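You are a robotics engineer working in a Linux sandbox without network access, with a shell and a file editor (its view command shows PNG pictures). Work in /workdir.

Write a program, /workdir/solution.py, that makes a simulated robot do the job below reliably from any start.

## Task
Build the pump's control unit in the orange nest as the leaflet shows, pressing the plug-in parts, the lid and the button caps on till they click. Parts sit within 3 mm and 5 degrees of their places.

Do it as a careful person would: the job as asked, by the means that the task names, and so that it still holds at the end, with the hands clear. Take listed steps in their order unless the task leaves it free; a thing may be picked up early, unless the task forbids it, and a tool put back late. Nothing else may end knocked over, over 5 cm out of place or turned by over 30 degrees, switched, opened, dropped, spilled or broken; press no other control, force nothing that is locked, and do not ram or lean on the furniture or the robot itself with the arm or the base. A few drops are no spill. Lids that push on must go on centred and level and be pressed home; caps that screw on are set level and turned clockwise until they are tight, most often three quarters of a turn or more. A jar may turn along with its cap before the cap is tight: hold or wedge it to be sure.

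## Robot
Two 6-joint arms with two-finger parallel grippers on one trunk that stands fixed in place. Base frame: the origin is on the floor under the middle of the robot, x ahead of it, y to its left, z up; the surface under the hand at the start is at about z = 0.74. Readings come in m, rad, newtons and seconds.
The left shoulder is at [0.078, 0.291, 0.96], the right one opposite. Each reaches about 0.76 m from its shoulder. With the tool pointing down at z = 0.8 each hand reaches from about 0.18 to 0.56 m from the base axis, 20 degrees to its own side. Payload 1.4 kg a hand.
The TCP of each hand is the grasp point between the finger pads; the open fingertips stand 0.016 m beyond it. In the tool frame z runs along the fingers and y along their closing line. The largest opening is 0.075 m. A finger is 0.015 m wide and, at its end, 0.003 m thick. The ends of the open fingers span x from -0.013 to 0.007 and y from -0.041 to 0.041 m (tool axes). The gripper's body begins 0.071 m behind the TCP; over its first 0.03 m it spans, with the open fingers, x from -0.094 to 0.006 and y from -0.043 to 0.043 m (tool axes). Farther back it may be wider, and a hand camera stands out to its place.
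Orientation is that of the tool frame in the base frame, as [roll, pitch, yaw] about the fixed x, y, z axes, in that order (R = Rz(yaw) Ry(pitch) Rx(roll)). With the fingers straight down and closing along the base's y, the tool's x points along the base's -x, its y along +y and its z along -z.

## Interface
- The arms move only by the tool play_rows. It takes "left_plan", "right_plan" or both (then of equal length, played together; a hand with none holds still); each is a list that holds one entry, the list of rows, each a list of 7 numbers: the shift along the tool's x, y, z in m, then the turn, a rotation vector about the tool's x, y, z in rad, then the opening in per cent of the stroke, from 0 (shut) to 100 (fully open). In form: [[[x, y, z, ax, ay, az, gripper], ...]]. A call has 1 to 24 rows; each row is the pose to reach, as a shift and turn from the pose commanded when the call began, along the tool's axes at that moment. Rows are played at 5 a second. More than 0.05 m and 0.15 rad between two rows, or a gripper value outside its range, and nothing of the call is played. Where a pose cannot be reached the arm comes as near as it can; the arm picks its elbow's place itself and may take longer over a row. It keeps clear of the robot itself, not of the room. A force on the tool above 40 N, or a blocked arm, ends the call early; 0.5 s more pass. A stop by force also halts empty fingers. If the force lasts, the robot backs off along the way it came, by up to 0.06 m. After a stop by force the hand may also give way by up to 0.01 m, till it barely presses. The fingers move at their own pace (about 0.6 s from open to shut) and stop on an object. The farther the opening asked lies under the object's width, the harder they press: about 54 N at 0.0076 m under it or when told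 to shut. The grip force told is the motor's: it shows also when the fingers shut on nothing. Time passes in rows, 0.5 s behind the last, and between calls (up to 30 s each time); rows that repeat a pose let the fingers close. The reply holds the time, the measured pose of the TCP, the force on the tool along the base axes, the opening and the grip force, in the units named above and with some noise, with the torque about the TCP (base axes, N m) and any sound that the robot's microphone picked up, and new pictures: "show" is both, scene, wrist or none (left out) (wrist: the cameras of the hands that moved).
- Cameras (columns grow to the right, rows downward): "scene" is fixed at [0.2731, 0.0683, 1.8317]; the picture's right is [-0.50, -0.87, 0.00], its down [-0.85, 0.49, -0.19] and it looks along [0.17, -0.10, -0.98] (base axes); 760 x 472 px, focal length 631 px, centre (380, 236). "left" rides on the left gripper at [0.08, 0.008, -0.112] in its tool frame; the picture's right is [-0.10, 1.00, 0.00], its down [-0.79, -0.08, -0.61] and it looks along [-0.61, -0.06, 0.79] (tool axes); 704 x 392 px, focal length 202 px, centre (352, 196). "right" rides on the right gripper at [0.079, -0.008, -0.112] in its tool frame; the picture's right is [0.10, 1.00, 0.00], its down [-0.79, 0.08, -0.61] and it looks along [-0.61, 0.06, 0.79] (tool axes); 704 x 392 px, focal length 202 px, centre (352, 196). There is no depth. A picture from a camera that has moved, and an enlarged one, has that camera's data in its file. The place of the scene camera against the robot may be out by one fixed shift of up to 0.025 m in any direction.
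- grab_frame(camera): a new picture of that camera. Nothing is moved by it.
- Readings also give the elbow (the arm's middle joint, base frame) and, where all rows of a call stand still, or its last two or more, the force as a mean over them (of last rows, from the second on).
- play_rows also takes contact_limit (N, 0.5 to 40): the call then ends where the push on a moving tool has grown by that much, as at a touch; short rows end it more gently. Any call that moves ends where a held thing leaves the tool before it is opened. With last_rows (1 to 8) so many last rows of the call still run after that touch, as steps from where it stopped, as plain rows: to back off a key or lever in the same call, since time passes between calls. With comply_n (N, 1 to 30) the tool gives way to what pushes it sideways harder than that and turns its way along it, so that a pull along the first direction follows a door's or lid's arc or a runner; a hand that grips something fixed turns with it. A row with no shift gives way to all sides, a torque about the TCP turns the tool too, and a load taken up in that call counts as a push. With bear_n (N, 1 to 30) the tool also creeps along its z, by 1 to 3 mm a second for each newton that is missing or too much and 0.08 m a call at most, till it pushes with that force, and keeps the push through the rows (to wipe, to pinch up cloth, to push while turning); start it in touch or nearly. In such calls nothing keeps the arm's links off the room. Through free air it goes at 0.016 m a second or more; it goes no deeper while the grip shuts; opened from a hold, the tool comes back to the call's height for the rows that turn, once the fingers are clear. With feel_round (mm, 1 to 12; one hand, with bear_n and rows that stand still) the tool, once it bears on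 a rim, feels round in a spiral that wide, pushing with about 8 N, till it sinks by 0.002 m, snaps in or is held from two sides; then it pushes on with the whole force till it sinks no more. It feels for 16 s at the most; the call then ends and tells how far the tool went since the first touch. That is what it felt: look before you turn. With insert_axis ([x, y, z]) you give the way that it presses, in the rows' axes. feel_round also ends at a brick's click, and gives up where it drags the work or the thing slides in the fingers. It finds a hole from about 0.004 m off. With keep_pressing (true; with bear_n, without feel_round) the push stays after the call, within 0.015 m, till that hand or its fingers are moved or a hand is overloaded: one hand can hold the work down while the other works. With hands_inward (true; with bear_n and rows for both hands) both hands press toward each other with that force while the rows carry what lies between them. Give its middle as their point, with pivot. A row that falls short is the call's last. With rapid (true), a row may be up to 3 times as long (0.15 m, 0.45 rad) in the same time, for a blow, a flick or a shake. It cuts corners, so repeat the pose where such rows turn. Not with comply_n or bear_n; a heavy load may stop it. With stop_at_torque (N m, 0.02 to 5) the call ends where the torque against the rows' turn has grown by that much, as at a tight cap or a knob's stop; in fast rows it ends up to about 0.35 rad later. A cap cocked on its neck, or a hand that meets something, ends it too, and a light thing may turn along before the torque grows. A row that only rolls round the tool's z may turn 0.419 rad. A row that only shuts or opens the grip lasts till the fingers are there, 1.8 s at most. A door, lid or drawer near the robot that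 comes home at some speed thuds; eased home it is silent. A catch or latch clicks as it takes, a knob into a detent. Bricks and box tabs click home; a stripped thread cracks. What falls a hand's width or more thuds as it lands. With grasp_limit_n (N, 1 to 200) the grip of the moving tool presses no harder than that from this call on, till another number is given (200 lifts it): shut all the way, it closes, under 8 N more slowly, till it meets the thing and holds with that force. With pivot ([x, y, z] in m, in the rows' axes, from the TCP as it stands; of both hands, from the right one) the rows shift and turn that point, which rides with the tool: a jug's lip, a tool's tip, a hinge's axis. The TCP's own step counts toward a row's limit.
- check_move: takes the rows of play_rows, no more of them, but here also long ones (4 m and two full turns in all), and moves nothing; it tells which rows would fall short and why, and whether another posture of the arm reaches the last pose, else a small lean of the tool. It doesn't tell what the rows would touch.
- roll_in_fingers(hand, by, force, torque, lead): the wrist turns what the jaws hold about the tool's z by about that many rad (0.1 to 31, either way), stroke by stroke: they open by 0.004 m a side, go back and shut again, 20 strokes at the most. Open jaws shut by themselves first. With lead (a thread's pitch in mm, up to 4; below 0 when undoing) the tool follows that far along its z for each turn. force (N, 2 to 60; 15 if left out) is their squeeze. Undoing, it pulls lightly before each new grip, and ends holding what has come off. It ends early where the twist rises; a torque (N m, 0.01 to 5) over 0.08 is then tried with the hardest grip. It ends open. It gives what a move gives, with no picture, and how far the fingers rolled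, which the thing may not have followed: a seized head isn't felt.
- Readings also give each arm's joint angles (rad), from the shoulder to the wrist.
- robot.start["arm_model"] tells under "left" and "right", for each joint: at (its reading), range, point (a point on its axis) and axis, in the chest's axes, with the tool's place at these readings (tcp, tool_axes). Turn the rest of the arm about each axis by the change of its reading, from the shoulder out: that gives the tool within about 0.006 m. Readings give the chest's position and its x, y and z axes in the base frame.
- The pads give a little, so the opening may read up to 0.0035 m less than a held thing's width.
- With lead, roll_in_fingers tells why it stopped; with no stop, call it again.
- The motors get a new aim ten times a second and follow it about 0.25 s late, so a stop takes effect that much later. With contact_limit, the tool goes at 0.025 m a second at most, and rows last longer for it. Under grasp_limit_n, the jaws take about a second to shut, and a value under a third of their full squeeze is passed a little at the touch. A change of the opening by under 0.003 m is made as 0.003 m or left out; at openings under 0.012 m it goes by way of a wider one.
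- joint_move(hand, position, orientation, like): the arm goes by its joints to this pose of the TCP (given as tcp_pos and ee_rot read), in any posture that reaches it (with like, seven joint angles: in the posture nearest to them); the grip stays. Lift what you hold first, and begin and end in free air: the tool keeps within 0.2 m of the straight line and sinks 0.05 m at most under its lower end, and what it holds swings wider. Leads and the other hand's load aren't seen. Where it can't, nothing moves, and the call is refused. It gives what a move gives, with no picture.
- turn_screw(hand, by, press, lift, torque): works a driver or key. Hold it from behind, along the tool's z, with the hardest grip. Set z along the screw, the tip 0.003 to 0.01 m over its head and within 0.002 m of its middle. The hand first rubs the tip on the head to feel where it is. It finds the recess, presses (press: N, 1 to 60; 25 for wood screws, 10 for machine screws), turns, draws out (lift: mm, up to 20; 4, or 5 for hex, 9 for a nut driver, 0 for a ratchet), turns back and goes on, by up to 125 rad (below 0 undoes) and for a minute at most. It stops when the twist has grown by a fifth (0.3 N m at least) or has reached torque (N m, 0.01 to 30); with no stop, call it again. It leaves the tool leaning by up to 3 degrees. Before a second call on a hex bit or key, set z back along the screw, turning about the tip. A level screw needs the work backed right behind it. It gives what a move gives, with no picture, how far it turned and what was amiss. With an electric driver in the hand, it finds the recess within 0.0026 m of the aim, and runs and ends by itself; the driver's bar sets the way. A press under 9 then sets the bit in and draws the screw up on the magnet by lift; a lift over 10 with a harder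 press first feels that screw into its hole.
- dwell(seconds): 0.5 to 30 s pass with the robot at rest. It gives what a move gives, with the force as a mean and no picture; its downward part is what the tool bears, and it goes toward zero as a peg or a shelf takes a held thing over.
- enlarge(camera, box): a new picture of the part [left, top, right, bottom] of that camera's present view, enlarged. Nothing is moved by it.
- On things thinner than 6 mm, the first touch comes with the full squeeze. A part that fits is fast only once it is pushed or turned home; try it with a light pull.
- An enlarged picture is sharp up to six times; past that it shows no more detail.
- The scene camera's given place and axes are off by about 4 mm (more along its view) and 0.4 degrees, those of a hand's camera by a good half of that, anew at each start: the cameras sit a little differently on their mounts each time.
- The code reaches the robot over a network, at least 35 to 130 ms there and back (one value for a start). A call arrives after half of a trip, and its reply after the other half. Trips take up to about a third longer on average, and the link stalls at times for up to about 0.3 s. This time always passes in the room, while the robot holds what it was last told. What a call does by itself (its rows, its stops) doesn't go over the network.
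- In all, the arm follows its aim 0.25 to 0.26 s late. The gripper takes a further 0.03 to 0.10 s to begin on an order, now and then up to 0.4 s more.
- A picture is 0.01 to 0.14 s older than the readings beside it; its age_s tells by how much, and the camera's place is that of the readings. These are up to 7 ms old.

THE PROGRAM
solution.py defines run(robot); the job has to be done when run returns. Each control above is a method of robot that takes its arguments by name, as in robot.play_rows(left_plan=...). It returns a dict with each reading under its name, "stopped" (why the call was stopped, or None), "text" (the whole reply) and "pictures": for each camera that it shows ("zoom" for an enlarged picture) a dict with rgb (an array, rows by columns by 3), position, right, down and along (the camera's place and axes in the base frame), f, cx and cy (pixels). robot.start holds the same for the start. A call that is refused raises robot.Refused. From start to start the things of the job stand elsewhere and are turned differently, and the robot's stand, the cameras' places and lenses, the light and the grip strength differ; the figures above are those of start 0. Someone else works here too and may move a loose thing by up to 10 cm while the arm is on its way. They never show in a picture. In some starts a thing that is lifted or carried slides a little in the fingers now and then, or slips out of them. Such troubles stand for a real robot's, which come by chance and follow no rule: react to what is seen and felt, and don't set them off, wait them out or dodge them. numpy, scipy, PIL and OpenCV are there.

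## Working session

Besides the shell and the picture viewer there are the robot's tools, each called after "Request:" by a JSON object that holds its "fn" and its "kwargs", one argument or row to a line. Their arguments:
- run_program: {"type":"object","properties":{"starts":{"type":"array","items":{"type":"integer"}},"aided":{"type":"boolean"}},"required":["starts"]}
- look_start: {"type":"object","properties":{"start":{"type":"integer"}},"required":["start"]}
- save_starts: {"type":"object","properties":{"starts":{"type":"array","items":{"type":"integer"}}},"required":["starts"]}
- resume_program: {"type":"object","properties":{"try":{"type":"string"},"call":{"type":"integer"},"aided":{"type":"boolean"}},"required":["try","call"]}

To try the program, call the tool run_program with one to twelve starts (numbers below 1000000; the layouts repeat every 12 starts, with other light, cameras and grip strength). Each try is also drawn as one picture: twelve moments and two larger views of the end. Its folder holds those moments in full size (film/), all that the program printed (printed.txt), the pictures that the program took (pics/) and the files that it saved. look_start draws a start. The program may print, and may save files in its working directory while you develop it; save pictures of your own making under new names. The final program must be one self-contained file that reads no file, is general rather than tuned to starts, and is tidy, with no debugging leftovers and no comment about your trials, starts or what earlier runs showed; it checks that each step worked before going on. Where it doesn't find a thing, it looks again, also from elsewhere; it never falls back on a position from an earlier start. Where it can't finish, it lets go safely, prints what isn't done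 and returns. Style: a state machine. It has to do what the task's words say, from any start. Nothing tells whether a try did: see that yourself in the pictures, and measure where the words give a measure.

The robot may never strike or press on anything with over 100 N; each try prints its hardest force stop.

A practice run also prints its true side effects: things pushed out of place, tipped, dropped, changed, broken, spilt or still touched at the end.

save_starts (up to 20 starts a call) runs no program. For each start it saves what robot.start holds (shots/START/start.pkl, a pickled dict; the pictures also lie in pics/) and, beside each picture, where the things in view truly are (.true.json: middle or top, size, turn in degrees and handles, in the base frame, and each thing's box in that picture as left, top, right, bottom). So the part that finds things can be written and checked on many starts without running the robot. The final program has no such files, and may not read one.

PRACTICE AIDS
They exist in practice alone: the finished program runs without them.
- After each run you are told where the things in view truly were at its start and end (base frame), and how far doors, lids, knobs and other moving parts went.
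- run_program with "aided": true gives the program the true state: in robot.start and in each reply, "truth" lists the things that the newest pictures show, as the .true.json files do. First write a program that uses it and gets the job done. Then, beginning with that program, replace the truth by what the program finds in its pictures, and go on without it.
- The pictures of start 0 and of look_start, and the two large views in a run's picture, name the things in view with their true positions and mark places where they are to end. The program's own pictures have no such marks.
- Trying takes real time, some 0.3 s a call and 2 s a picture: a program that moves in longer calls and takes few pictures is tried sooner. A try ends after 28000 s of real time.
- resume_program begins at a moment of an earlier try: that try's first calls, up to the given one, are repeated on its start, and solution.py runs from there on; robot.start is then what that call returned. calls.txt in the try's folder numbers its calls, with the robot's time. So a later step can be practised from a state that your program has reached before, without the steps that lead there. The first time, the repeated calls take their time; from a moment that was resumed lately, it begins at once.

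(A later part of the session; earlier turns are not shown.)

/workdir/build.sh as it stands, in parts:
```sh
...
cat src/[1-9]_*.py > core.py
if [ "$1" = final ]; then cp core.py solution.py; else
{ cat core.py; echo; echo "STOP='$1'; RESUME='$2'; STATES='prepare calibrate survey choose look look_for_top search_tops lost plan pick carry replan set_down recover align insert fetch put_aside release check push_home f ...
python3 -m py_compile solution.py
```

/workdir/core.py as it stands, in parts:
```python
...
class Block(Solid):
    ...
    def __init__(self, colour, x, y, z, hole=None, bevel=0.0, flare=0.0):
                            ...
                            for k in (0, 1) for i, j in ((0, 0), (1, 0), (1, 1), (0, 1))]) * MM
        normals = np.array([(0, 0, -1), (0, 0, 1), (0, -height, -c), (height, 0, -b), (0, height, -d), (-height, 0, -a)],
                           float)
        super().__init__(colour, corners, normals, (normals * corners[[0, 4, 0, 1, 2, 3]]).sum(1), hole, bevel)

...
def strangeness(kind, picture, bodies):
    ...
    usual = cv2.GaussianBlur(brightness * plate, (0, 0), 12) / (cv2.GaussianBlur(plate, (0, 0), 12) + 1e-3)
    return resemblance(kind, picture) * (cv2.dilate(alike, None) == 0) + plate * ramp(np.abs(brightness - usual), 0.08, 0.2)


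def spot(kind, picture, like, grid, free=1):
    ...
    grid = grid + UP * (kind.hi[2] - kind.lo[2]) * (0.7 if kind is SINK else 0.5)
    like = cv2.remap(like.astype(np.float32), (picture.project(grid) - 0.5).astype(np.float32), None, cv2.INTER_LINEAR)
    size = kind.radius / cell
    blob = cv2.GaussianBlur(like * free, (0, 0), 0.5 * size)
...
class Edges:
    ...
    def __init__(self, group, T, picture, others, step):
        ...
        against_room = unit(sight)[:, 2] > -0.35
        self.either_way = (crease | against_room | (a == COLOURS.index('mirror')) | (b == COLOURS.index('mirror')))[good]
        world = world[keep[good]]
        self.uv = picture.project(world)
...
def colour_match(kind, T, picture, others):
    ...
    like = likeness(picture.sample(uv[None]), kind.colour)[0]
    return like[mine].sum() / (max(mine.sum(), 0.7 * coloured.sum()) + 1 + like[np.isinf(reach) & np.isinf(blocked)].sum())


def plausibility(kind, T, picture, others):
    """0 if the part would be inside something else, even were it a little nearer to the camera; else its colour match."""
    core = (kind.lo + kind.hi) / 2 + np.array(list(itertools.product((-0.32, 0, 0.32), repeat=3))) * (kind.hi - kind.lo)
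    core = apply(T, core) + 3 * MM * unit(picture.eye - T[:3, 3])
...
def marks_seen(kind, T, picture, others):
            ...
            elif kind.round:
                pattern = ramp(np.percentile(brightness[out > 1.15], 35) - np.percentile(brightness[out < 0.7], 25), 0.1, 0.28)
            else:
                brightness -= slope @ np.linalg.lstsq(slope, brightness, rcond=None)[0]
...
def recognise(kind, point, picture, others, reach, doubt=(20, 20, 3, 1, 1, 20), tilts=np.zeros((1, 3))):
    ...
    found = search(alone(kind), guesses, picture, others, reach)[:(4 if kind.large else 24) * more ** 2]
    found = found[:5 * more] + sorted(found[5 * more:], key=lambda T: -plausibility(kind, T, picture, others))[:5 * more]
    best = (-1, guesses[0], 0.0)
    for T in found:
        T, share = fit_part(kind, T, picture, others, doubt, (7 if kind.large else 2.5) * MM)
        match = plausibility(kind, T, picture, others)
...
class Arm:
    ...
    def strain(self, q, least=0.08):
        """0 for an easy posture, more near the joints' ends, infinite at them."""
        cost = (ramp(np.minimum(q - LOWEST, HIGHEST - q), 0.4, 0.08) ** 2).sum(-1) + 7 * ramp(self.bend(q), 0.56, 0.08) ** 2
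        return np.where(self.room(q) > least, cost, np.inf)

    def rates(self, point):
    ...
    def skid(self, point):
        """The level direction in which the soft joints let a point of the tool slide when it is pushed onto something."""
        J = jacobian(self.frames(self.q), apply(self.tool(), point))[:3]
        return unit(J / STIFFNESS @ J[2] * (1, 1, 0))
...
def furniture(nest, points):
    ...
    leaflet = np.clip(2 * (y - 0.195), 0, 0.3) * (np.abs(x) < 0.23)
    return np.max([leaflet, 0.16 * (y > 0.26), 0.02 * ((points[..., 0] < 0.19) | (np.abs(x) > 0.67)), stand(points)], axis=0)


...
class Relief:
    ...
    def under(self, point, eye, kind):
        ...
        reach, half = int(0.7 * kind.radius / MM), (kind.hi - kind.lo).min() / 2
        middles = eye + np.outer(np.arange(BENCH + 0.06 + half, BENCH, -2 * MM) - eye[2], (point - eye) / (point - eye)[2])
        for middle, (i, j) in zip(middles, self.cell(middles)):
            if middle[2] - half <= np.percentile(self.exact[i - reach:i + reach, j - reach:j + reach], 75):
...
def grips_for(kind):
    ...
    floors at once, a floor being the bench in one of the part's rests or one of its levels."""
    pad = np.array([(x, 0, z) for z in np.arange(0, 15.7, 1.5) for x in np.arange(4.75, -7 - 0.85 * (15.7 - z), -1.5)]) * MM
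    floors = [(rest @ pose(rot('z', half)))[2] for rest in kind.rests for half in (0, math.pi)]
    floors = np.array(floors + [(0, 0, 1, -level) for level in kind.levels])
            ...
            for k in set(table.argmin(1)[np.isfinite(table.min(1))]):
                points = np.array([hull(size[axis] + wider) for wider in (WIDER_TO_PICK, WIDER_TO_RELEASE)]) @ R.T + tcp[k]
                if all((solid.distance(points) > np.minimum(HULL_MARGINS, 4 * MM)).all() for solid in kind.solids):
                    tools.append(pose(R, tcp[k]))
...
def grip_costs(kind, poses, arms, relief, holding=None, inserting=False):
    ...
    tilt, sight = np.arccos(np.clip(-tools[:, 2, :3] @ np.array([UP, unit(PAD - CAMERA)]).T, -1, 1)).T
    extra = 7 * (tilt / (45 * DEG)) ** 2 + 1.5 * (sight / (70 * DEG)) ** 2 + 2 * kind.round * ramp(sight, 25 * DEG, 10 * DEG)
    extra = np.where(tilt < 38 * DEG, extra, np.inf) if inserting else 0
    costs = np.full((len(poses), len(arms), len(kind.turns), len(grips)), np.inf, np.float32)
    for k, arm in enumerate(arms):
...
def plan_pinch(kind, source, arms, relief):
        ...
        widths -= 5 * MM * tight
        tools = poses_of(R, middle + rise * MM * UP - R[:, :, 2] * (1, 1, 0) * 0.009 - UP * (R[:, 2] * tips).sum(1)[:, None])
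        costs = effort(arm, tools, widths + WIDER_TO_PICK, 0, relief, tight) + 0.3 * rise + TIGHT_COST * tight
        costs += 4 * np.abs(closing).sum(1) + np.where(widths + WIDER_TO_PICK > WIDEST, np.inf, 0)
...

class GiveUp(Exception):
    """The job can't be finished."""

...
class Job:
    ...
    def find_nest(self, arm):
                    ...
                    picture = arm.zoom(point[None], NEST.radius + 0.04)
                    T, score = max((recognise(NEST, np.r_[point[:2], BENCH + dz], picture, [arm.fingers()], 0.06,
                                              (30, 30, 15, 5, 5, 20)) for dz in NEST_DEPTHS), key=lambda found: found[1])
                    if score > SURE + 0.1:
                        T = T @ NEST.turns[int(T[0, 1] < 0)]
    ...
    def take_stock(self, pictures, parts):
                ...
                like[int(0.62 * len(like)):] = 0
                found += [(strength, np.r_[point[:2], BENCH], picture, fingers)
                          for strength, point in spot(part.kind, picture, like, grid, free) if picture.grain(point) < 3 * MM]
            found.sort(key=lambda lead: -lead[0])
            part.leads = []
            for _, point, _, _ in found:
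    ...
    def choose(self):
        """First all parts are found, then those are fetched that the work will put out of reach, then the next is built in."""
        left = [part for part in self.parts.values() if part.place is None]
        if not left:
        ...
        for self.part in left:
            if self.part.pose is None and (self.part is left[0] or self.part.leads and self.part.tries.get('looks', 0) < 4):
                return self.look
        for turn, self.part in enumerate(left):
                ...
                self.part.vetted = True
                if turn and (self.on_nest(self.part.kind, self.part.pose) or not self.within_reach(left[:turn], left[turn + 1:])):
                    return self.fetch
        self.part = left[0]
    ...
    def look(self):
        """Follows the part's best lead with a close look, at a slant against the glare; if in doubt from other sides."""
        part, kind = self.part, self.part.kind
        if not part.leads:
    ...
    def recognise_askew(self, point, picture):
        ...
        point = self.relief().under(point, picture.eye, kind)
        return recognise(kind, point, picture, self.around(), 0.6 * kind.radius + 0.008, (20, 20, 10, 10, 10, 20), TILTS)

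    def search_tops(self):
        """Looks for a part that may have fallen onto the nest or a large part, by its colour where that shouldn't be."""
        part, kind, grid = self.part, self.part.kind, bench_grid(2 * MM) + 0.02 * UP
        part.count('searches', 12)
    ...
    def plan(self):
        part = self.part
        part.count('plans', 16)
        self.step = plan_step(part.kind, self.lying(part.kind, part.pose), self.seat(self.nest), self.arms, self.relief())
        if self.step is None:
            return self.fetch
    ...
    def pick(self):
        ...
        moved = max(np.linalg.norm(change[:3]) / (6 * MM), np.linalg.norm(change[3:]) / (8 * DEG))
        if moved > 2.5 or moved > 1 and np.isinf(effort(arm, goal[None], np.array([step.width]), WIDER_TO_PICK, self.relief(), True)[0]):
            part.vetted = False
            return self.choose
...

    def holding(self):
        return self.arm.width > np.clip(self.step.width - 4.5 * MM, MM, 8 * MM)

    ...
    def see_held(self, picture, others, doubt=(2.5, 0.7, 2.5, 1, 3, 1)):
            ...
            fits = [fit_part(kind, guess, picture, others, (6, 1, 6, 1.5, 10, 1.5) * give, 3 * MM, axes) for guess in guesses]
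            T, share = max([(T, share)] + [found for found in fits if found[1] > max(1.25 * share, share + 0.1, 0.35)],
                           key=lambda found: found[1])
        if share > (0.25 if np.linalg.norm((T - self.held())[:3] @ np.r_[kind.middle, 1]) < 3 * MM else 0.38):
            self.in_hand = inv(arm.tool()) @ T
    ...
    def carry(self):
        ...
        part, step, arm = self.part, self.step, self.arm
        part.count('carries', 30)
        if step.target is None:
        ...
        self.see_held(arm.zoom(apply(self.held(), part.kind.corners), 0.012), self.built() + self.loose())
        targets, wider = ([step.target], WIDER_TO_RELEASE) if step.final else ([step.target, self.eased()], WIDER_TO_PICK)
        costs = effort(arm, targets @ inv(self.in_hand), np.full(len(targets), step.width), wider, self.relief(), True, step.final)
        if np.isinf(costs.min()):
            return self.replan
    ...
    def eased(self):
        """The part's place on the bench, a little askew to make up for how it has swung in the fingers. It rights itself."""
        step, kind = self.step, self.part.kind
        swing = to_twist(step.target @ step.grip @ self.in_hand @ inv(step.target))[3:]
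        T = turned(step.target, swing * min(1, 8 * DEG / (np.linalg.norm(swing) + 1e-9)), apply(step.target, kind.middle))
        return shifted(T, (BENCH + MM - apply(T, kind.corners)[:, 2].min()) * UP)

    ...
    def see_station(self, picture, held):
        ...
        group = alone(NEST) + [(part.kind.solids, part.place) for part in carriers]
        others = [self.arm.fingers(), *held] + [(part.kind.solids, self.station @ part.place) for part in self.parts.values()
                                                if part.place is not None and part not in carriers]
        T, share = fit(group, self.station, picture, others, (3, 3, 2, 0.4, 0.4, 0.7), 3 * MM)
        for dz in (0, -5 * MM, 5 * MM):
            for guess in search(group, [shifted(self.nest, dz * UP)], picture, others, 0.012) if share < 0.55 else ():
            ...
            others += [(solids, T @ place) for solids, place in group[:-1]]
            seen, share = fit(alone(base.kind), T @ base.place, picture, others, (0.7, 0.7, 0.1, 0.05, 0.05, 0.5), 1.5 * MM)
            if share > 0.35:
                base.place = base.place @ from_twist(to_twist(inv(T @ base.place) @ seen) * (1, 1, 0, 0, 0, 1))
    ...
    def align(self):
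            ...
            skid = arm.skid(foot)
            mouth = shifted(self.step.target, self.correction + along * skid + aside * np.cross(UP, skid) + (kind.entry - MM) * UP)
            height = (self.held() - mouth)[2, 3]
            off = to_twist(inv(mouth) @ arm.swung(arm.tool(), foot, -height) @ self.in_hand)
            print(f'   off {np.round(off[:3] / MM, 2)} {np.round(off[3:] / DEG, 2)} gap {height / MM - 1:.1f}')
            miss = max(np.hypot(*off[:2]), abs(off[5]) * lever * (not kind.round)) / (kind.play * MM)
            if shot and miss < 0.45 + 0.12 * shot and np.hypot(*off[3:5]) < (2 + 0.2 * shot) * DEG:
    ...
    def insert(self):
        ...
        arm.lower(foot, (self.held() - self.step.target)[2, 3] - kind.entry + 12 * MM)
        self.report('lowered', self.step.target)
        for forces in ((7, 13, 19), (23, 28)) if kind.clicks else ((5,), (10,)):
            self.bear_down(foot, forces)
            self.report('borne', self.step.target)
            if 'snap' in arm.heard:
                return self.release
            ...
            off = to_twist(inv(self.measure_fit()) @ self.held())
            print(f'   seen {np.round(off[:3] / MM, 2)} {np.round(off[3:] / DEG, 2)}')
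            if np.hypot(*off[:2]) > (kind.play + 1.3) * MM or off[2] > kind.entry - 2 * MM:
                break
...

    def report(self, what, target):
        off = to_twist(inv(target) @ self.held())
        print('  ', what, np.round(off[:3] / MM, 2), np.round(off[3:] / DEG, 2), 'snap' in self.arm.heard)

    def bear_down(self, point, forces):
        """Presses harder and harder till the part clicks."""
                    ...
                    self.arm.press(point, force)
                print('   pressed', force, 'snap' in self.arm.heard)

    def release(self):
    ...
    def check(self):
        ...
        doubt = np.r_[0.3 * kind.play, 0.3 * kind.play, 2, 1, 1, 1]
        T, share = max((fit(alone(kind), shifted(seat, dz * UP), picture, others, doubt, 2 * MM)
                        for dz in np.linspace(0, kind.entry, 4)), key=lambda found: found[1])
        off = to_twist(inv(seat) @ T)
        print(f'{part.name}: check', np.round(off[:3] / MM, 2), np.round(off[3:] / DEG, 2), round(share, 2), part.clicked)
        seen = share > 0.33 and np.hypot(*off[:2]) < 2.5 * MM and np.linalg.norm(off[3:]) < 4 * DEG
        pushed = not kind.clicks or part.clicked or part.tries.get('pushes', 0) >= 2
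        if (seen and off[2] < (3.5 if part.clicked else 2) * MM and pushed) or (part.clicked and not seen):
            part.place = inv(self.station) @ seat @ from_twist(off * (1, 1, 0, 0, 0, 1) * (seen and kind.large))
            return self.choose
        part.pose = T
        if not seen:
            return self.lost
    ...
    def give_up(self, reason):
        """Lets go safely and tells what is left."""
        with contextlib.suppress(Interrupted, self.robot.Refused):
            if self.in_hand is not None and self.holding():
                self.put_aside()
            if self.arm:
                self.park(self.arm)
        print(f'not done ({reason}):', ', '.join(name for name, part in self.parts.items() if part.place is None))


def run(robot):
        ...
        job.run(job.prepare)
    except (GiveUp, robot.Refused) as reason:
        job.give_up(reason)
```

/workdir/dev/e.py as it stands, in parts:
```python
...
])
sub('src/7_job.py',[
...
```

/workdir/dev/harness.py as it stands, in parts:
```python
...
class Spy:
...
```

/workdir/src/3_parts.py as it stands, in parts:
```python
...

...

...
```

```bash
cd /workdir/dev && cat > /tmp/a.py <<'EOF'
import sys; sys.path.insert(0,'/workdir/dev')
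from t21 import *
R=pickle.load(open('/tmp/R.pkl','rb'));ims=[]
for i,T,sc,xy,dz,tilt in R:
    print(i,round(sc,2),round(xy,1),round(dz,1),round(tilt,1),D[i][2]['tilt'],T[2,:3])
    if i in (4,41,113,R[1][0]):
        pic=D[i][3];ims.append(draw(u8(pic),pic,alone(DISPLAY),T,[]))
mont(ims,'/workdir/v/o.png',2,1.0)
EOF
python3 /tmp/a.py
```

```text
4 0.77 1.2 -4.3 4.2 77 [0.02 0.99 0.15]
14 0.64 2.8 0.8 0.3 77 [-0.01  0.98  0.22]
32 0.61 0.7 2.4 0.1 77 [0.   0.97 0.23]
41 0.68 0.3 -4.4 4.3 77 [0.02 0.99 0.15]
54 0.61 0.9 1.5 0.4 77 [-0.02  0.98  0.22]
62 0.62 1.0 -1.7 0.5 77 [0.01 0.98 0.22]
80 0.65 1.8 1.1 0.4 77 [0.01 0.98 0.22]
90 0.79 1.0 -2.7 0.7 77 [0.   0.98 0.21]
98 0.71 0.5 -3.4 1.5 77 [-0.    0.98  0.2 ]
113 0.67 1.4 -3.8 1.1 77 [0.   0.98 0.21]
125 0.77 1.0 -0.0 0.9 77 [0.   0.98 0.21]
137 0.57 0.5 -0.2 0.5 77 [-0.01  0.98  0.22]
```

```bash
cd /workdir/dev && python3 t32.py 025,027,028 heat,capac,relay,fuse,cap > /tmp/base.txt; cat /tmp/base.txt; python3 - <<'EOF'
from sub import sub
sub('src/7_job.py',[("""            guesses += [shifted(T, deeper * MM * sight) for deeper in (-7, 7, -14, 14) if share < SURE]
            fits = [fit_part(kind, guess, picture, others, (6, 1, 6, 1.5, 10, 1.5) * give, 3 * MM, axes) for guess in guesses]
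""","""            if share < SURE:
                guesses += [shifted(T, deeper * MM * sight) for deeper in (-7, 7, -14, 14)]
                guesses += [shifted(expected, -lower * MM * UP) for lower in (5, 10)]
            setting = picture, others, (6, 1, 6, 1.5, 10, 1.5) * give, (6 if kind.large else 3) * MM, axes
            fits = [fit_part(kind, guess, *setting) for guess in guesses]
""")])
EOF
cd .. && ./build.sh && cd dev && python3 t32.py 025,027,028
```

```text
heat sink    n= 93 med [ 0.3  -0.16 -0.15  0.57] mad [0.35 0.37 0.43] 
capacitor    n= 89 med [ 1.01 -0.26 -0.03  0.59] mad [0.65 0.57 0.35] 
relay        n=103 med [ 0.35 -0.18 -0.16  0.46] mad [0.88 0.45 0.48] 36@428(4,1,-1;0.45) 38@336(3,-0,0;0.38) 62@359(3,-0,0;0.53) 81@325(3,-1,-1;0.41)
fuse carrier n=100 med [ 0.76 -0.16 -0.15  0.45] mad [0.96 0.5  0.51] 42@577(3,-1,0;0.44) 46@388(3,-1,0;0.52) 62@445(7,-0,-1;0.34) 63@596(3,-1,-0;0.55) 66@677(-7,-1,-0;0.43) 70@423(-3,1,-0;0.39) 72@391(-4,0,-0;0.44) 79@387(-3,0,-1;0.47) 80@480(3,-1,0;0.53)
red cap      n= 91 med [ 0.4   0.11 -0.07  0.57] mad [0.75 0.4  0.5 ] 44@751(4,2,1;0.51) 74@642(3,0,-0;0.53)
yellow cap   n= 82 med [ 0.47 -0.04 -0.02  0.56] mad [0.65 0.46 0.44] 44@809(4,1,-1;0.55)
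white cap    n=173 med [-0.07  0.02  0.03  0.57] mad [0.61 0.43 0.49] 44@875(-3,3,-0;0.46) 60@818(4,-1,0;0.45) 72@696(3,-0,0;0.64) 74@744(-1,-0,-3;0.56) 75@847(3,0,-0;0.57) 80@874(3,-0,-0;0.47) 82@662(4,0,1;0.59)
242 s
case         n= 91 med [-0.62  0.22 -0.04  0.65] mad [0.43 0.39 0.43] 62@139(-5,-5,-4;0.69) 63@231(4,-2,7;0.66)
heat sink    n= 93 med [ 0.32 -0.16 -0.15  0.58] mad [0.33 0.36 0.42] 
board        n= 81 med [-0.69  0.34  0.06  0.55] mad [0.42 0.36 0.49] 
capacitor    n= 89 med [ 1.01 -0.26 -0.03  0.59] mad [0.65 0.57 0.35] 
relay        n=103 med [ 0.35 -0.18 -0.16  0.46] mad [0.88 0.45 0.48] 36@428(4,1,-1;0.45) 38@336(3,-0,0;0.38) 62@359(3,-0,0;0.53) 81@325(3,-1,-1;0.41)
fuse carrier n=100 med [ 0.76 -0.16 -0.15  0.45] mad [0.96 0.5  0.51] 42@577(3,-1,0;0.44) 46@388(3,-1,0;0.52) 62@445(7,-0,-1;0.34) 63@596(3,-1,-0;0.55) 66@677(-7,-1,-0;0.43) 70@423(-3,1,-0;0.39) 72@391(-4,0,-0;0.44) 79@387(-3,0,-1;0.47) 80@480(3,-1,0;0.53)
display      n=115 med [ 0.42 -0.13 -0.09  0.62] mad [0.65 0.35 0.49] 
lid          n= 95 med [-0.87  0.02  0.03  0.75] mad [0.75 0.35 0.55] 44@690(-7,3,-6;0.68) 65@719(-3,0,1;0.68) 68@982(4,-2,1;0.63) 74@617(-9,-11,-3;0.71)
red cap      n= 91 med [ 0.4   0.11 -0.07  0.57] mad [0.75 0.4  0.5 ] 44@751(4,2,1;0.51) 74@642(3,0,-0;0.53)
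yellow cap   n= 82 med [ 0.47 -0.04 -0.02  0.56] mad [0.65 0.46 0.44] 44@809(4,1,-1;0.55)
white cap    n=173 med [-0.07  0.02  0.03  0.57] mad [0.61 0.43 0.49] 44@875(-3,3,-0;0.46) 60@818(4,-1,0;0.45) 72@696(3,-0,0;0.64) 74@744(-1,-0,-3;0.56) 75@847(3,0,-0;0.57) 80@874(3,-0,-0;0.47) 82@662(4,0,1;0.59)
305 s
```

```bash
cd /workdir/dev && W=400 ./tr.sh 028_start77 107 185; echo; W=400 ./tr.sh 028_start74 608 642; echo;  W=400 ./tr.sh 028_start80 724 800;  W=400 ./tr.sh 028_start73 84 110; ls ../runs/028_start77 | grep -E "fit_01[2-5]" | tr '\n' ' '
```

```text
|107 plan; left w=14 [418 529 780] tilt 15 q [32 45 87 49 -15 -90] -> SEAT [564 202 791] tilt 15 q [-11 62 53 52 3 9]
107 pick, 118 carry, 121 align; off [4.2 12.7 0.6] [5.1 -1.1 -0.1] gap 49.4; off [1.6 0.5 -0.] [-0.0 -0.8 0.2] gap 4.4; off [-0.7 -0.4 0.0] [-0.2 0.1 -0.0] gap 5.9; off [-0.0 0.2 -0.] [-0.1 0.0 -0.1] gap 3.9
136 insert; lowered [-0.4 0.7 -0.3] [0.1 0.0 -0.1]; pressed 5; borne [0.2 1.0 -0.8] [0.1 0.0 -0.0]; seen [-0.5 -0.9 -0.9] [-0.4 0.5 -0.3]
140 release, 144 check|heat sink: check [0.2 0.3 4.8] [2.3 0.5 -0.2] 0.6
146 plan; left w=14 [565 203 796] tilt 18 q [-11 58 59 47 3 8] -> SEAT [564 202 791] tilt 20 q [-11 56 65 41 4 9]
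146 pick, 154 carry, 157 align; off [6.9 19.4 0.6] [6.4 -1.6 0.0] gap 47.5; off [-0.1 -0.4 0.] [-0.2 -0.1 -0.1] gap 4.4
170 insert; lowered [-0.0 0.9 1.4] [0.1 -0.1 -0.2]; pressed 5; borne [-0.3 1.7 -0.6] [0.3 -0.2 -0.2]; seen [-0.9 -0.2 -0.3] [-0.0 0.7 -0.8]
174 release, 178 check|heat sink: check [-0.4 -0.0 -0.3] [-0.2 1.2 0.0] 0.5
180 plan; left w=25 [675 417 772] tilt 55 q [3 70 56 12 37 31] -> bench up=1.0 [350 369 772] tilt 55 q [-8 24 143 -3 53 67]
180 pick|, 

|617 insert; lowered [-1.0 -1.7 2.3] [1.7 -0.8 0.3]; pressed 7; pressed 13 True; borne [-0.7 -2.3 -1.6] [1.3 -0.6 0.0] True
620 release, 623 check|lid: check [-1.1 1.5 -0.1] [-0.7 -0.3 0.3] 0.7 True
625 plan; right w=16 [601 -455 759] tilt 25 q [-17 66 53 35 1 -4] -> SEAT [499 44 817] tilt 25 q [38 59 54 42 -1 -9]
625 pick, 638 carry, 641 align; off [-3.5 0.2 0.0] [-0.5 2.6 -0.1] gap 21.4; off [0.7 -0.2 0.0] [-0. -0.3 0.2] gap 6.3; off [0.4 0.3 0.] [0.3 -0.6 -0.1] gap 3.3|

|724 plan; right w=16 [537 -404 758] tilt 0 q [-7 56 71 49 -1 95] -> bench up=1.0 [343 0 758] tilt 0 q [44 49 86 42 -1 -46]
724 pick, 737 carry, 740 set_down, 747 plan; left w=16 [342 1 758] tilt 20 q [-49 39 104 23 16 47] -> SEAT [551 66 816] tilt 20 q [-26 60 51 48 0 -4]
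747 pick, 759 carry, 762 replan; left w=16 [342 1 758] tilt 10 q [-46 44 95 33 8 45] -> bench up=1.0 [369 300 758] tilt 10 q [0 28 125 17 1 0]
762 carry, 764 set_down, 771 plan; left w=16 [368 301 758] tilt 20 q [0 22 136 2 1 0] -> SEAT [551 66 816] tilt 20 q [-26 60 51 48 0 -4]
771 pick, 780 carry, 783 align; off [-4.3 -0.7 0.0] [0.3 0.9 0.1] gap 20.8; off [1.8 -0.9 0.0] [0.0 0.4 0.5] gap 5.3; off [-0. -0.4 0.] [-0.1 1.0 -0.1] gap 6.8
800 insert; lowered [0.1 -2.5 3.2] [-0.1 1.1 -0.3]; pressed 7; pressed 13 True; borne [-1.2 -0.9 -2.9] [-0.1 1.6 -0.2] True|
|84 plan; left w=3 [482 206 769] tilt -0 q [-18 50 82 47 0 -64] -> bench up=1.0 [417 358 769] tilt -0 q [16 36 109 35 0 72]
84 pick, 101 lost, 104 look, 106 plan; left w=3 [442 308 771] tilt -10 q [2 54 76 58 -1 4] -> SEAT [470 42 779] tilt -10 q [-25 49 84 41 -9 113]
106 pick|, 
fit_0121_carry.pkl fit_0122_align.pkl fit_0129_align.pkl fit_0132_align.pkl fit_0136_align.pkl fit_0140_insert.pkl fit_0146_check.pkl fit_0148_pick.pkl fit_0157_carry.pkl fit_0158_align.pkl 
```

```bash
cd /workdir; cat src/1_geo.py; awk 'length>120 {print FILENAME": "FNR": "length}' src/*.py; python3 -m pyflakes core.py 2>&1 | head
```

```text
"""Builds the pump's control unit in the orange nest.

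The hand cameras find every part by fitting a model of its edges. Each arm first calibrates
itself on the nest. A planner chooses hand and grip, and sets a part down in between where it
has to be stood up, turned or handed over. A state machine (class Job) takes the parts through
look, plan, pick, align, press and check in the leaflet's order.
"""
import contextlib
import functools
import itertools
import math

import cv2
import numpy as np
from scipy.optimize import least_squares
from scipy.spatial.transform import Rotation

MM = 0.001
DEG = math.pi / 180
BENCH = 0.74
UP = np.array([0, 0, 1.0])


# ---------------------------------------------------------------- rigid motions

def rot(axis, angle):
    c, s = math.cos(angle), math.sin(angle)
    if axis == 'x':
        return np.array([[1, 0, 0], [0, c, -s], [0, s, c]])
    if axis == 'y':
        return np.array([[c, 0, s], [0, 1, 0], [-s, 0, c]])
    return np.array([[c, -s, 0], [s, c, 0], [0, 0, 1]])


def pose(R=None, p=(0, 0, 0)):
    T = np.eye(4)
    if R is not None:
        T[:3, :3] = R
    T[:3, 3] = p
    return T


def inv(T):
    return pose(T[:3, :3].T, -T[:3, :3].T @ T[:3, 3])


def apply(T, points):
    return np.asarray(points) @ T[:3, :3].T + T[:3, 3]


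def from_twist(v):
    """Pose from a shift and a rotation vector."""
    return pose(Rotation.from_rotvec(v[3:]).as_matrix(), v[:3])


def to_twist(T):
    return np.r_[T[:3, 3], Rotation.from_matrix(T[:3, :3]).as_rotvec()]


def gap(T, goal, point):
    """The shift of a point that rides on T, and the turn, that lead to the goal."""
    return np.r_[apply(goal, point) - apply(T, point), to_twist(goal @ inv(T))[3:]]


def shifted(T, by):
    T = T.copy()
    T[..., :3, 3] += by
    return T


def turned(T, rotvec, about):
    R = Rotation.from_rotvec(rotvec).as_matrix()
    return pose(R, about - R @ about) @ T


def unit(v):
    return v / np.maximum(np.linalg.norm(v, axis=-1, keepdims=True), 1e-12)


def ramp(x, zero, one):
    return np.clip((x - zero) / (one - zero), 0, 1)
src/2_solid.py: 60: 121
src/3_parts.py: 24: 121
src/3_parts.py: 74: 122
src/3_parts.py: 101: 126
src/4_vision.py: 112: 124
src/4_vision.py: 166: 121
src/4_vision.py: 296: 123
src/4_vision.py: 300: 122
src/4_vision.py: 325: 127
src/4_vision.py: 339: 121
src/5_arm.py: 198: 124
src/5_arm.py: 364: 122
src/6_plan.py: 17: 125
src/6_plan.py: 67: 123
src/6_plan.py: 91: 124
src/6_plan.py: 114: 123
src/6_plan.py: 156: 125
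src/6_plan.py: 227: 125
src/7_job.py: 158: 121
src/7_job.py: 235: 125
src/7_job.py: 252: 127
src/7_job.py: 257: 124
src/7_job.py: 262: 130
src/7_job.py: 278: 121
src/7_job.py: 307: 121
src/7_job.py: 310: 121
src/7_job.py: 398: 122
src/7_job.py: 428: 137
src/7_job.py: 491: 122
src/7_job.py: 492: 131
src/7_job.py: 500: 125
src/7_job.py: 503: 122
src/7_job.py: 582: 125
src/7_job.py: 594: 124
src/7_job.py: 625: 131
src/7_job.py: 698: 122
python3.13: No module named pyflakes
```

```bash
cd /workdir/dev && cp ../core.py /tmp/core_before.py && python3 - <<'EOF'
from sub import sub
sub('src/1_geo.py',[('''The hand cameras find every part by fitting a model of its edges. Each arm first calibrates
itself on the nest. A planner chooses hand and grip, and sets a part down in between where it
has to be stood up, turned or handed over. A state machine (class Job) takes the parts through
look, plan, pick, align, press and check in the leaflet's order.
''','''The hand cameras find every part by fitting a model of its edges. Each arm first calibrates
itself on the nest. A planner chooses hand and grip, and sets a part down in between where it
has to be stood up, turned or handed over. A state machine (class Job) takes the parts in the
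leaflet's order:

    prepare -> calibrate -> survey -> choose -> finish
    choose -> look -> look_for_top -> choose                     finding a part
    choose -> plan -> pick -> carry -> set_down -> choose        turning it or handing it over
    choose -> fetch -> pick -> carry -> put_aside -> look        bringing it within reach
    carry -> align -> insert -> release -> check -> choose       building it in
    check -> push_home -> check                                  if it hasn't clicked
    recover -> lost -> search_tops or survey                     if it has slipped or been moved
''')])
sub('src/2_solid.py',[("""        normals = np.array([(0, 0, -1), (0, 0, 1), (0, -height, -c), (height, 0, -b), (0, height, -d), (-height, 0, -a)],
                           float)
""","""        sides = [(0, -height, -c), (height, 0, -b), (0, height, -d), (-height, 0, -a)]
        normals = np.array([(0, 0, -1), (0, 0, 1), *sides], float)
""")])
sub('src/3_parts.py',[("""    def __init__(self, colour, solids, turns=1, rests=(), holds=(), levels=(), marks=(), entry=0.0, play=1.2, detour=0.0,
                 crown=0):""","""    def __init__(self, colour, solids, turns=1, rests=(), holds=(), levels=(), marks=(), entry=0.0, play=1.2,
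                 detour=0.0, crown=0):"""),
("""    return solids + [Drum('black', at, 6.4, (3.4, 8.2)) for at in ((54, 36), (54, -36), (-33, 36), (-33, -36), (10.5, 0))]
""","""    posts = (54, 36), (54, -36), (-33, 36), (-33, -36), (10.5, 0)
    return solids + [Drum('black', at, 6.4, (3.4, 8.2)) for at in posts]
"""),
("""    segments = [(0, y, 4.1, 0.95) for y in (-7.57, 0, 7.57)] + [(x, y, 0.87, 3) for x in (-4.83, 4.83) for y in (-3.75, 3.75)]
""","""    segments = [(0, y, 4.1, 0.95) for y in (-7.57, 0, 7.57)]
    segments += [(x, y, 0.87, 3) for x in (-4.83, 4.83) for y in (-3.75, 3.75)]
""")])
sub('src/4_vision.py',[("""    like = cv2.remap(like.astype(np.float32), (picture.project(grid) - 0.5).astype(np.float32), None, cv2.INTER_LINEAR)
""","""    like = cv2.remap(like.astype(np.float32), (picture.project(grid) - 0.5).astype(np.float32), None, cv2.INTER_LINEAR)
"""),
("""    return resemblance(kind, picture) * (cv2.dilate(alike, None) == 0) + plate * ramp(np.abs(brightness - usual), 0.08, 0.2)
""","""    blemish = plate * ramp(np.abs(brightness - usual), 0.08, 0.2)
    return resemblance(kind, picture) * (cv2.dilate(alike, None) == 0) + blemish
"""),
("""        self.either_way = (crease | against_room | (a == COLOURS.index('mirror')) | (b == COLOURS.index('mirror')))[good]
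""","""        mirroring = (a == COLOURS.index('mirror')) | (b == COLOURS.index('mirror'))
        self.either_way = (crease | against_room | mirroring)[good]
"""),
("""    return like[mine].sum() / (max(mine.sum(), 0.7 * coloured.sum()) + 1 + like[np.isinf(reach) & np.isinf(blocked)].sum())
""","""    spilt = like[np.isinf(reach) & np.isinf(blocked)].sum()
    return like[mine].sum() / (max(mine.sum(), 0.7 * coloured.sum()) + 1 + spilt)
"""),
('''    """0 if the part would be inside something else, even were it a little nearer to the camera; else its colour match."""
''','''    """0 if the part would be inside something else, even a little nearer to the camera; else its colour match."""
'''),
("""                pattern = ramp(np.percentile(brightness[out > 1.15], 35) - np.percentile(brightness[out < 0.7], 25), 0.1, 0.28)
""","""                rim, centre = np.percentile(brightness[out > 1.15], 35), np.percentile(brightness[out < 0.7], 25)
                pattern = ramp(rim - centre, 0.1, 0.28)
"""),
("""    found = found[:5 * more] + sorted(found[5 * more:], key=lambda T: -plausibility(kind, T, picture, others))[:5 * more]
    best = (-1, guesses[0], 0.0)
    for T in found:
""","""    runners_up = sorted(found[5 * more:], key=lambda T: -plausibility(kind, T, picture, others))
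    best = (-1, guesses[0], 0.0)
    for T in found[:5 * more] + runners_up[:5 * more]:
""")])
sub('src/5_arm.py',[("""        cost = (ramp(np.minimum(q - LOWEST, HIGHEST - q), 0.4, 0.08) ** 2).sum(-1) + 7 * ramp(self.bend(q), 0.56, 0.08) ** 2
""","""        cost = (ramp(np.minimum(q - LOWEST, HIGHEST - q), 0.4, 0.08) ** 2).sum(-1)
        cost = cost + 7 * ramp(self.bend(q), 0.56, 0.08) ** 2
"""),
('''        """The level direction in which the soft joints let a point of the tool slide when it is pushed onto something."""
''','''        """The level direction in which the soft joints let a point of the tool slide as it bears on something."""
''')])
sub('src/6_plan.py',[("""    return np.max([leaflet, 0.16 * (y > 0.26), 0.02 * ((points[..., 0] < 0.19) | (np.abs(x) > 0.67)), stand(points)], axis=0)
""","""    edges = 0.02 * ((points[..., 0] < 0.19) | (np.abs(x) > 0.67))
    return np.max([leaflet, 0.16 * (y > 0.26), edges, stand(points)], axis=0)
"""),
("""        middles = eye + np.outer(np.arange(BENCH + 0.06 + half, BENCH, -2 * MM) - eye[2], (point - eye) / (point - eye)[2])
""","""        heights = np.arange(BENCH + 0.06 + half, BENCH, -2 * MM)
        middles = eye + np.outer(heights - eye[2], (point - eye) / (point - eye)[2])
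"""),
("""    pad = np.array([(x, 0, z) for z in np.arange(0, 15.7, 1.5) for x in np.arange(4.75, -7 - 0.85 * (15.7 - z), -1.5)]) * MM
""","""    pad = MM * np.array([(x, 0, z) for z in np.arange(0, 15.7, 1.5)
                         for x in np.arange(4.75, -7 - 0.85 * (15.7 - z), -1.5)])
"""),
("""                points = np.array([hull(size[axis] + wider) for wider in (WIDER_TO_PICK, WIDER_TO_RELEASE)]) @ R.T + tcp[k]
""","""                points = apply(pose(R, tcp[k]), [hull(size[axis] + by) for by in (WIDER_TO_PICK, WIDER_TO_RELEASE)])
"""),
("""    extra = 7 * (tilt / (45 * DEG)) ** 2 + 1.5 * (sight / (70 * DEG)) ** 2 + 2 * kind.round * ramp(sight, 25 * DEG, 10 * DEG)
""","""    extra = 7 * (tilt / (45 * DEG)) ** 2 + 1.5 * (sight / (70 * DEG)) ** 2
    extra += 2 * kind.round * ramp(sight, 25 * DEG, 10 * DEG)
"""),
("""        tools = poses_of(R, middle + rise * MM * UP - R[:, :, 2] * (1, 1, 0) * 0.009 - UP * (R[:, 2] * tips).sum(1)[:, None])
""","""        to_tips = R[:, :, 2] * (1, 1, 0) * 0.009 + UP * (R[:, 2] * tips).sum(1)[:, None]
        tools = poses_of(R, middle + rise * MM * UP - to_tips)
""")])
sub('src/7_job.py',[("""                    T, score = max((recognise(NEST, np.r_[point[:2], BENCH + dz], picture, [arm.fingers()], 0.06,
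                                              (30, 30, 15, 5, 5, 20)) for dz in NEST_DEPTHS), key=lambda found: found[1])
""","""                    setting = picture, [arm.fingers()], 0.06, (30, 30, 15, 5, 5, 20)
                    T, score = best_of(recognise(NEST, np.r_[point[:2], BENCH + dz], *setting) for dz in NEST_DEPTHS)
"""),
("""                found += [(strength, np.r_[point[:2], BENCH], picture, fingers)
                          for strength, point in spot(part.kind, picture, like, grid, free) if picture.grain(point) < 3 * MM]
""","""                found += [(strength, np.r_[point[:2], BENCH], picture, fingers)
                          for strength, point in spot(part.kind, picture, like, grid, free)
                          if picture.grain(point) < 3 * MM]
"""),
('''        """First all parts are found, then those are fetched that the work will put out of reach, then the next is built in."""
''','''        """Finds all parts first, then fetches those that the work will put out of reach, then builds in the next."""
'''),
("""            if self.part.pose is None and (self.part is left[0] or self.part.leads and self.part.tries.get('looks', 0) < 4):
""","""            promising = self.part.leads and self.part.tries.get('looks', 0) < 4
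            if self.part.pose is None and (self.part is left[0] or promising):
"""),
("""                if turn and (self.on_nest(self.part.kind, self.part.pose) or not self.within_reach(left[:turn], left[turn + 1:])):
""","""                in_the_way = self.on_nest(self.part.kind, self.part.pose)
                if turn and (in_the_way or not self.within_reach(left[:turn], left[turn + 1:])):
"""),
('''        """Follows the part's best lead with a close look, at a slant against the glare; if in doubt from other sides."""
''','''        """Looks closely at the part's best lead, at a slant against the glare; if in doubt from other sides too."""
'''),
("""        return recognise(kind, point, picture, self.around(), 0.6 * kind.radius + 0.008, (20, 20, 10, 10, 10, 20), TILTS)
""","""        reach = 0.6 * kind.radius + 0.008
        return recognise(kind, point, picture, self.around(), reach, (20, 20, 10, 10, 10, 20), TILTS)
"""),
('''        """Looks for a part that may have fallen onto the nest or a large part, by its colour where that shouldn't be."""
''','''        """Looks for a part that may have fallen onto the nest or a large part: its colour where that shouldn't be."""
'''),
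("""        self.step = plan_step(part.kind, self.lying(part.kind, part.pose), self.seat(self.nest), self.arms, self.relief())
""","""        source = self.lying(part.kind, part.pose)
        self.step = plan_step(part.kind, source, self.seat(self.nest), self.arms, self.relief())
"""),
("""        if moved > 2.5 or moved > 1 and np.isinf(effort(arm, goal[None], np.array([step.width]), WIDER_TO_PICK, self.relief(), True)[0]):
""","""        if moved > 2.5 or moved > 1 and np.isinf(self.effort_at(goal[None], WIDER_TO_PICK)[0]):
"""),
("""    def holding(self):
""","""    def effort_at(self, tools, wider, inserting=False):
        \"\"\"How awkward these poses are for the working arm with the grip that it has chosen.\"\"\"
        return effort(self.arm, tools, np.full(len(tools), self.step.width), wider, self.relief(), True, inserting)

    def holding(self):
"""),
("""            T, share = max([(T, share)] + [found for found in fits if found[1] > max(1.25 * share, share + 0.1, 0.35)],
                           key=lambda found: found[1])
""","""            T, share = best_of([(T, share)] + [new for new in fits if new[1] > max(1.25 * share, share + 0.1, 0.35)])
"""),
("""        targets, wider = ([step.target], WIDER_TO_RELEASE) if step.final else ([step.target, self.eased()], WIDER_TO_PICK)
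        costs = effort(arm, targets @ inv(self.in_hand), np.full(len(targets), step.width), wider, self.relief(), True, step.final)
""","""        targets = [step.target] if step.final else [step.target, self.eased()]
        wider = WIDER_TO_RELEASE if step.final else WIDER_TO_PICK
        costs = self.effort_at(targets @ inv(self.in_hand), wider, step.final)
"""),
('''        """The part's place on the bench, a little askew to make up for how it has swung in the fingers. It rights itself."""
''','''        """The part's place on the bench, a little askew for how it has swung in the fingers. It will right itself."""
'''),
("""        T = turned(step.target, swing * min(1, 8 * DEG / (np.linalg.norm(swing) + 1e-9)), apply(step.target, kind.middle))
""","""        T = turned(step.target, unit(swing) * min(np.linalg.norm(swing), 8 * DEG), apply(step.target, kind.middle))
"""),
("""        others = [self.arm.fingers(), *held] + [(part.kind.solids, self.station @ part.place) for part in self.parts.values()
                                                if part.place is not None and part not in carriers]
""","""        others = [self.arm.fingers(), *held]
        others += [(part.kind.solids, self.station @ part.place) for part in self.parts.values()
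                   if part.place is not None and part not in carriers]
"""),
("""            seen, share = fit(alone(base.kind), T @ base.place, picture, others, (0.7, 0.7, 0.1, 0.05, 0.05, 0.5), 1.5 * MM)
""","""            doubt = (0.7, 0.7, 0.1, 0.05, 0.05, 0.5)
            seen, share = fit(alone(base.kind), T @ base.place, picture, others, doubt, 1.5 * MM)
"""),
("""            mouth = shifted(self.step.target, self.correction + along * skid + aside * np.cross(UP, skid) + (kind.entry - MM) * UP)
""","""            aim = self.correction + along * skid + aside * np.cross(UP, skid)
            mouth = shifted(self.step.target, aim + (kind.entry - MM) * UP)
"""),
("""        T, share = max((fit(alone(kind), shifted(seat, dz * UP), picture, others, doubt, 2 * MM)
                        for dz in np.linspace(0, kind.entry, 4)), key=lambda found: found[1])
""","""        T, share = best_of(fit(alone(kind), shifted(seat, dz * UP), picture, others, doubt, 2 * MM)
                           for dz in np.linspace(0, kind.entry, 4))
"""),
("""            print(f'   off {np.round(off[:3] / MM, 2)} {np.round(off[3:] / DEG, 2)} gap {height / MM - 1:.1f}')
""","""            print(f'   off {np.round(off[:3] / MM, 2)} {np.round(off[3:] / DEG, 2)} gap {height / MM - 1:.1f}')  # DEV
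"""),
("""        self.report('lowered', self.step.target)
""","""        report(self, 'lowered', self.step.target)  # DEV
"""),
("""            self.report('borne', self.step.target)
""","""            report(self, 'borne', self.step.target)  # DEV
"""),
("""            print(f'   seen {np.round(off[:3] / MM, 2)} {np.round(off[3:] / DEG, 2)}')
""","""            print(f'   seen {np.round(off[:3] / MM, 2)} {np.round(off[3:] / DEG, 2)}')  # DEV
"""),
("""    def report(self, what, target):
        off = to_twist(inv(target) @ self.held())
        print('  ', what, np.round(off[:3] / MM, 2), np.round(off[3:] / DEG, 2), 'snap' in self.arm.heard)

""",""),
("""                print('   pressed', force, 'snap' in self.arm.heard)
""","""                print('   pressed', force, 'snap' in self.arm.heard)  # DEV
"""),
("""round(share, 2), part.clicked)
""","""round(share, 2), part.clicked)  # DEV
"""),
("""(seen and kind.large))
            return self.choose
""","""(seen and kind.large))
            print(f'the {part.name} is in place' + part.clicked * ' and has clicked')
            return self.choose
"""),
("""class GiveUp(Exception):
""","""def best_of(findings):
    \"\"\"The pose with the highest score, and that score.\"\"\"
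    return max(findings, key=lambda finding: finding[1])


class GiveUp(Exception):
"""),
("part.count('plans', 16)","part.count('plans', 24)"),
("part.count('carries', 30)","part.count('carries', 40)"),
("""        with contextlib.suppress(Interrupted, self.robot.Refused):
            if self.in_hand is not None and self.holding():
                self.put_aside()
            if self.arm:
                self.park(self.arm)
""","""        with contextlib.suppress(Interrupted, self.robot.Refused):
            if self.in_hand is not None and self.holding():
                self.put_aside()
        with contextlib.suppress(Interrupted, self.robot.Refused):
            if self.arm:
                self.park(self.arm)
"""),
("""    except (GiveUp, robot.Refused) as reason:
""","""    except Exception as reason:
"""),
])
sub('dev/harness.py',[("class Spy:","""def report(job, what, target):
    off = to_twist(inv(target) @ job.held())
    print('  ', what, np.round(off[:3] / MM, 2), np.round(off[3:] / DEG, 2), 'snap' in job.arm.heard)
class Spy:""")])
sub('build.sh',[("then cp core.py solution.py;","then grep -v '  # DEV$' core.py > solution.py;")])
EOF
cd .. && ./build.sh final && awk 'length>120 {print FILENAME": "FNR": "length}' solution.py; grep -n "print\|open(" solution.py; wc solution.py
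```

```text
1466:                print('move interrupted:', reason)
2116:            print(f'the {part.name} is in place' + part.clicked * ' and has clicked')
2153:        print('the control unit is built')
2163:        print(f'not done ({reason}):', ', '.join(name for name, part in self.parts.items() if part.place is None))
  2171  14117 111630 solution.py
```

```bash
cd /workdir && cat > dev/lint.py <<'EOF'
import ast,builtins,re,symtable,collections
src=open('/workdir/solution.py').read();tree=ast.parse(src)
top=symtable.symtable(src,'s','exec');defined={s.get_name() for s in top.get_symbols() if s.is_assigned() or s.is_imported() or s.is_namespace()}
def walk(t):
    for s in t.get_symbols():
        n=s.get_name()
        if s.is_global() and n not in defined and not hasattr(builtins,n): print('undefined',n,'in',t.get_name())
        if t.get_type()==symtable.SymbolTableType.FUNCTION and s.is_local() and not s.is_referenced() and n not in('_','self') and not any(n in [x.get_name() for x in c.get_symbols()] for c in t.get_children()): print('unused local',n,'in',t.get_name())
    for c in t.get_children(): walk(c)
walk(top)
words=collections.Counter(re.findall(r'\w+',src))
for n in defined|{f.name for f in ast.walk(tree) if isinstance(f,ast.FunctionDef)}|{a.attr for a in ast.walk(tree) if isinstance(a,ast.Attribute) and isinstance(a.ctx,ast.Store)}:
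    if words[n]<2: print('unused',n)
EOF
python3 dev/lint.py; cd dev; python3 t32.py 028 displ,board; cat > /tmp/a.py <<'EOF'
import sys; sys.path.insert(0,'/workdir/dev')
from t31 import *
if __name__=='__main__':
    with mp.Pool(2) as p: print('\n'.join(p.map(one,[f'/workdir/runs/027_start{s}' for s in (68,69)])))
EOF
python3 /tmp/a.py; python3 t21.py 'red,display,relay'; grep -n "#" ../solution.py | grep -v "^[0-9]*:\s*# ------" | head -40
```

```text
unused local x in __init__
unused local y in __init__
unused local segments in display_solids
unused local step in __init__
unused local eye in __init__
unused local .0 in genexpr
unused local .0 in genexpr
unused local .0 in genexpr
unused local image in search
unused local .0 in genexpr
unused local point in recognise
unused local step in recognise
unused local centres in flexure
unused local weights in flexure
unused local .0 in genexpr
unused local box in hull_points
unused local point in rates
unused local T in rates
unused local marks in glide
unused local way in go_straight
unused local shake in settle
unused local aim in settle
unused local .0 in genexpr
unused local .0 in genexpr
unused local rest in plan_step
unused local relief in plan_push
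unused local .0 in genexpr
unused local .0 in genexpr
unused local .0 in genexpr
unused local .0 in genexpr
unused local sight in see_held
unused local setting in see_held
unused local .0 in genexpr
unused local part in insert
unused local .0 in genexpr
unused local .0 in genexpr
board        n= 29 med [-0.62  0.34  0.04  0.57] mad [0.38 0.36 0.34] 
display      n= 46 med [ 0.56 -0.1  -0.08  0.62] mad [0.59 0.42 0.45] 
28 s
68 4 13 | disp: FETCH r[47/b29] | case: l l>-10/b37 | heat: l>-25/b25 | boar: l l>-20/b18 | capa: r l l>25/b29 | rela: r l>-10/b31 | fuse: r l>35/b27 | disp: r l>30/b28 | lid: r l>30/b21 | red : r l>-10/b25 | yell: r l>20/b26 | firs: l>25/b32 | seco: l>30/b35
69 2 6 | firs: FETCH l[41/b32] | case: l>10/b59 | heat: l>0/b40 | boar: l l>-5/b50 | capa: l l>0/b33 | rela: r l>0/b59 | fuse: r r l>-5/b35 | disp: r r l>-5/b32 | lid: r l>-5/b29 | red : l>25/b55 | yell: r l>0/b40 | firs: l r l>0/b39 | seco: r l>0/b38
relay     xy 1.6 dz -0.7+-1.8 75 64 73 70 63 58 68!78 66 67 69 57 58
number di xy 1.0 dz -0.9+-2.3 77!4 64 61 68!41 61 62 65 79 71 67!113 77 57
red butto xy 1.3 dz -0.1+-0.6 92!7 91 85 77 93 73 77 94 97 95 92 69
16 s
94:# How faces look when they point up and when they point sideways.
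386:# The leaflet's steps: name, kind, what it goes on, and where. x runs to the robot's right, y away from it.
408:# Hue, its tolerance (degrees) and the least saturation of the coloured parts.
754:# Joint angles: azimuth, shoulder, elbow, wrist pitch, wrist roll, spin.
1415:# Where to aim a part, attempt by attempt, in units of its play: along the way that it skids on a rim, and across.
1416:# Aimed a little short, it skids into its seat.
1434:        self.pose = None      # where it lies, once recognised
1435:        self.leads = []       # where it may lie, likeliest first
1436:        self.refuted = []     # where it was looked for in vain
1437:        self.place = None     # its pose in the nest's frame, once built in
1438:        self.faith = 0.0      # how sure we are which end of it is the top
1440:        self.vetted = False   # whether it is known to be within reach at its turn
1883:        # A small part stays flat on the pads; a large one may hang a little askew.
```

```bash
cd /workdir && cp solution.py v/final_A.py && rm -rf v/src_A && cp -r src v/src_A && md5sum solution.py
```

```text
a729e4432062763f69e3217185975609  solution.py
```

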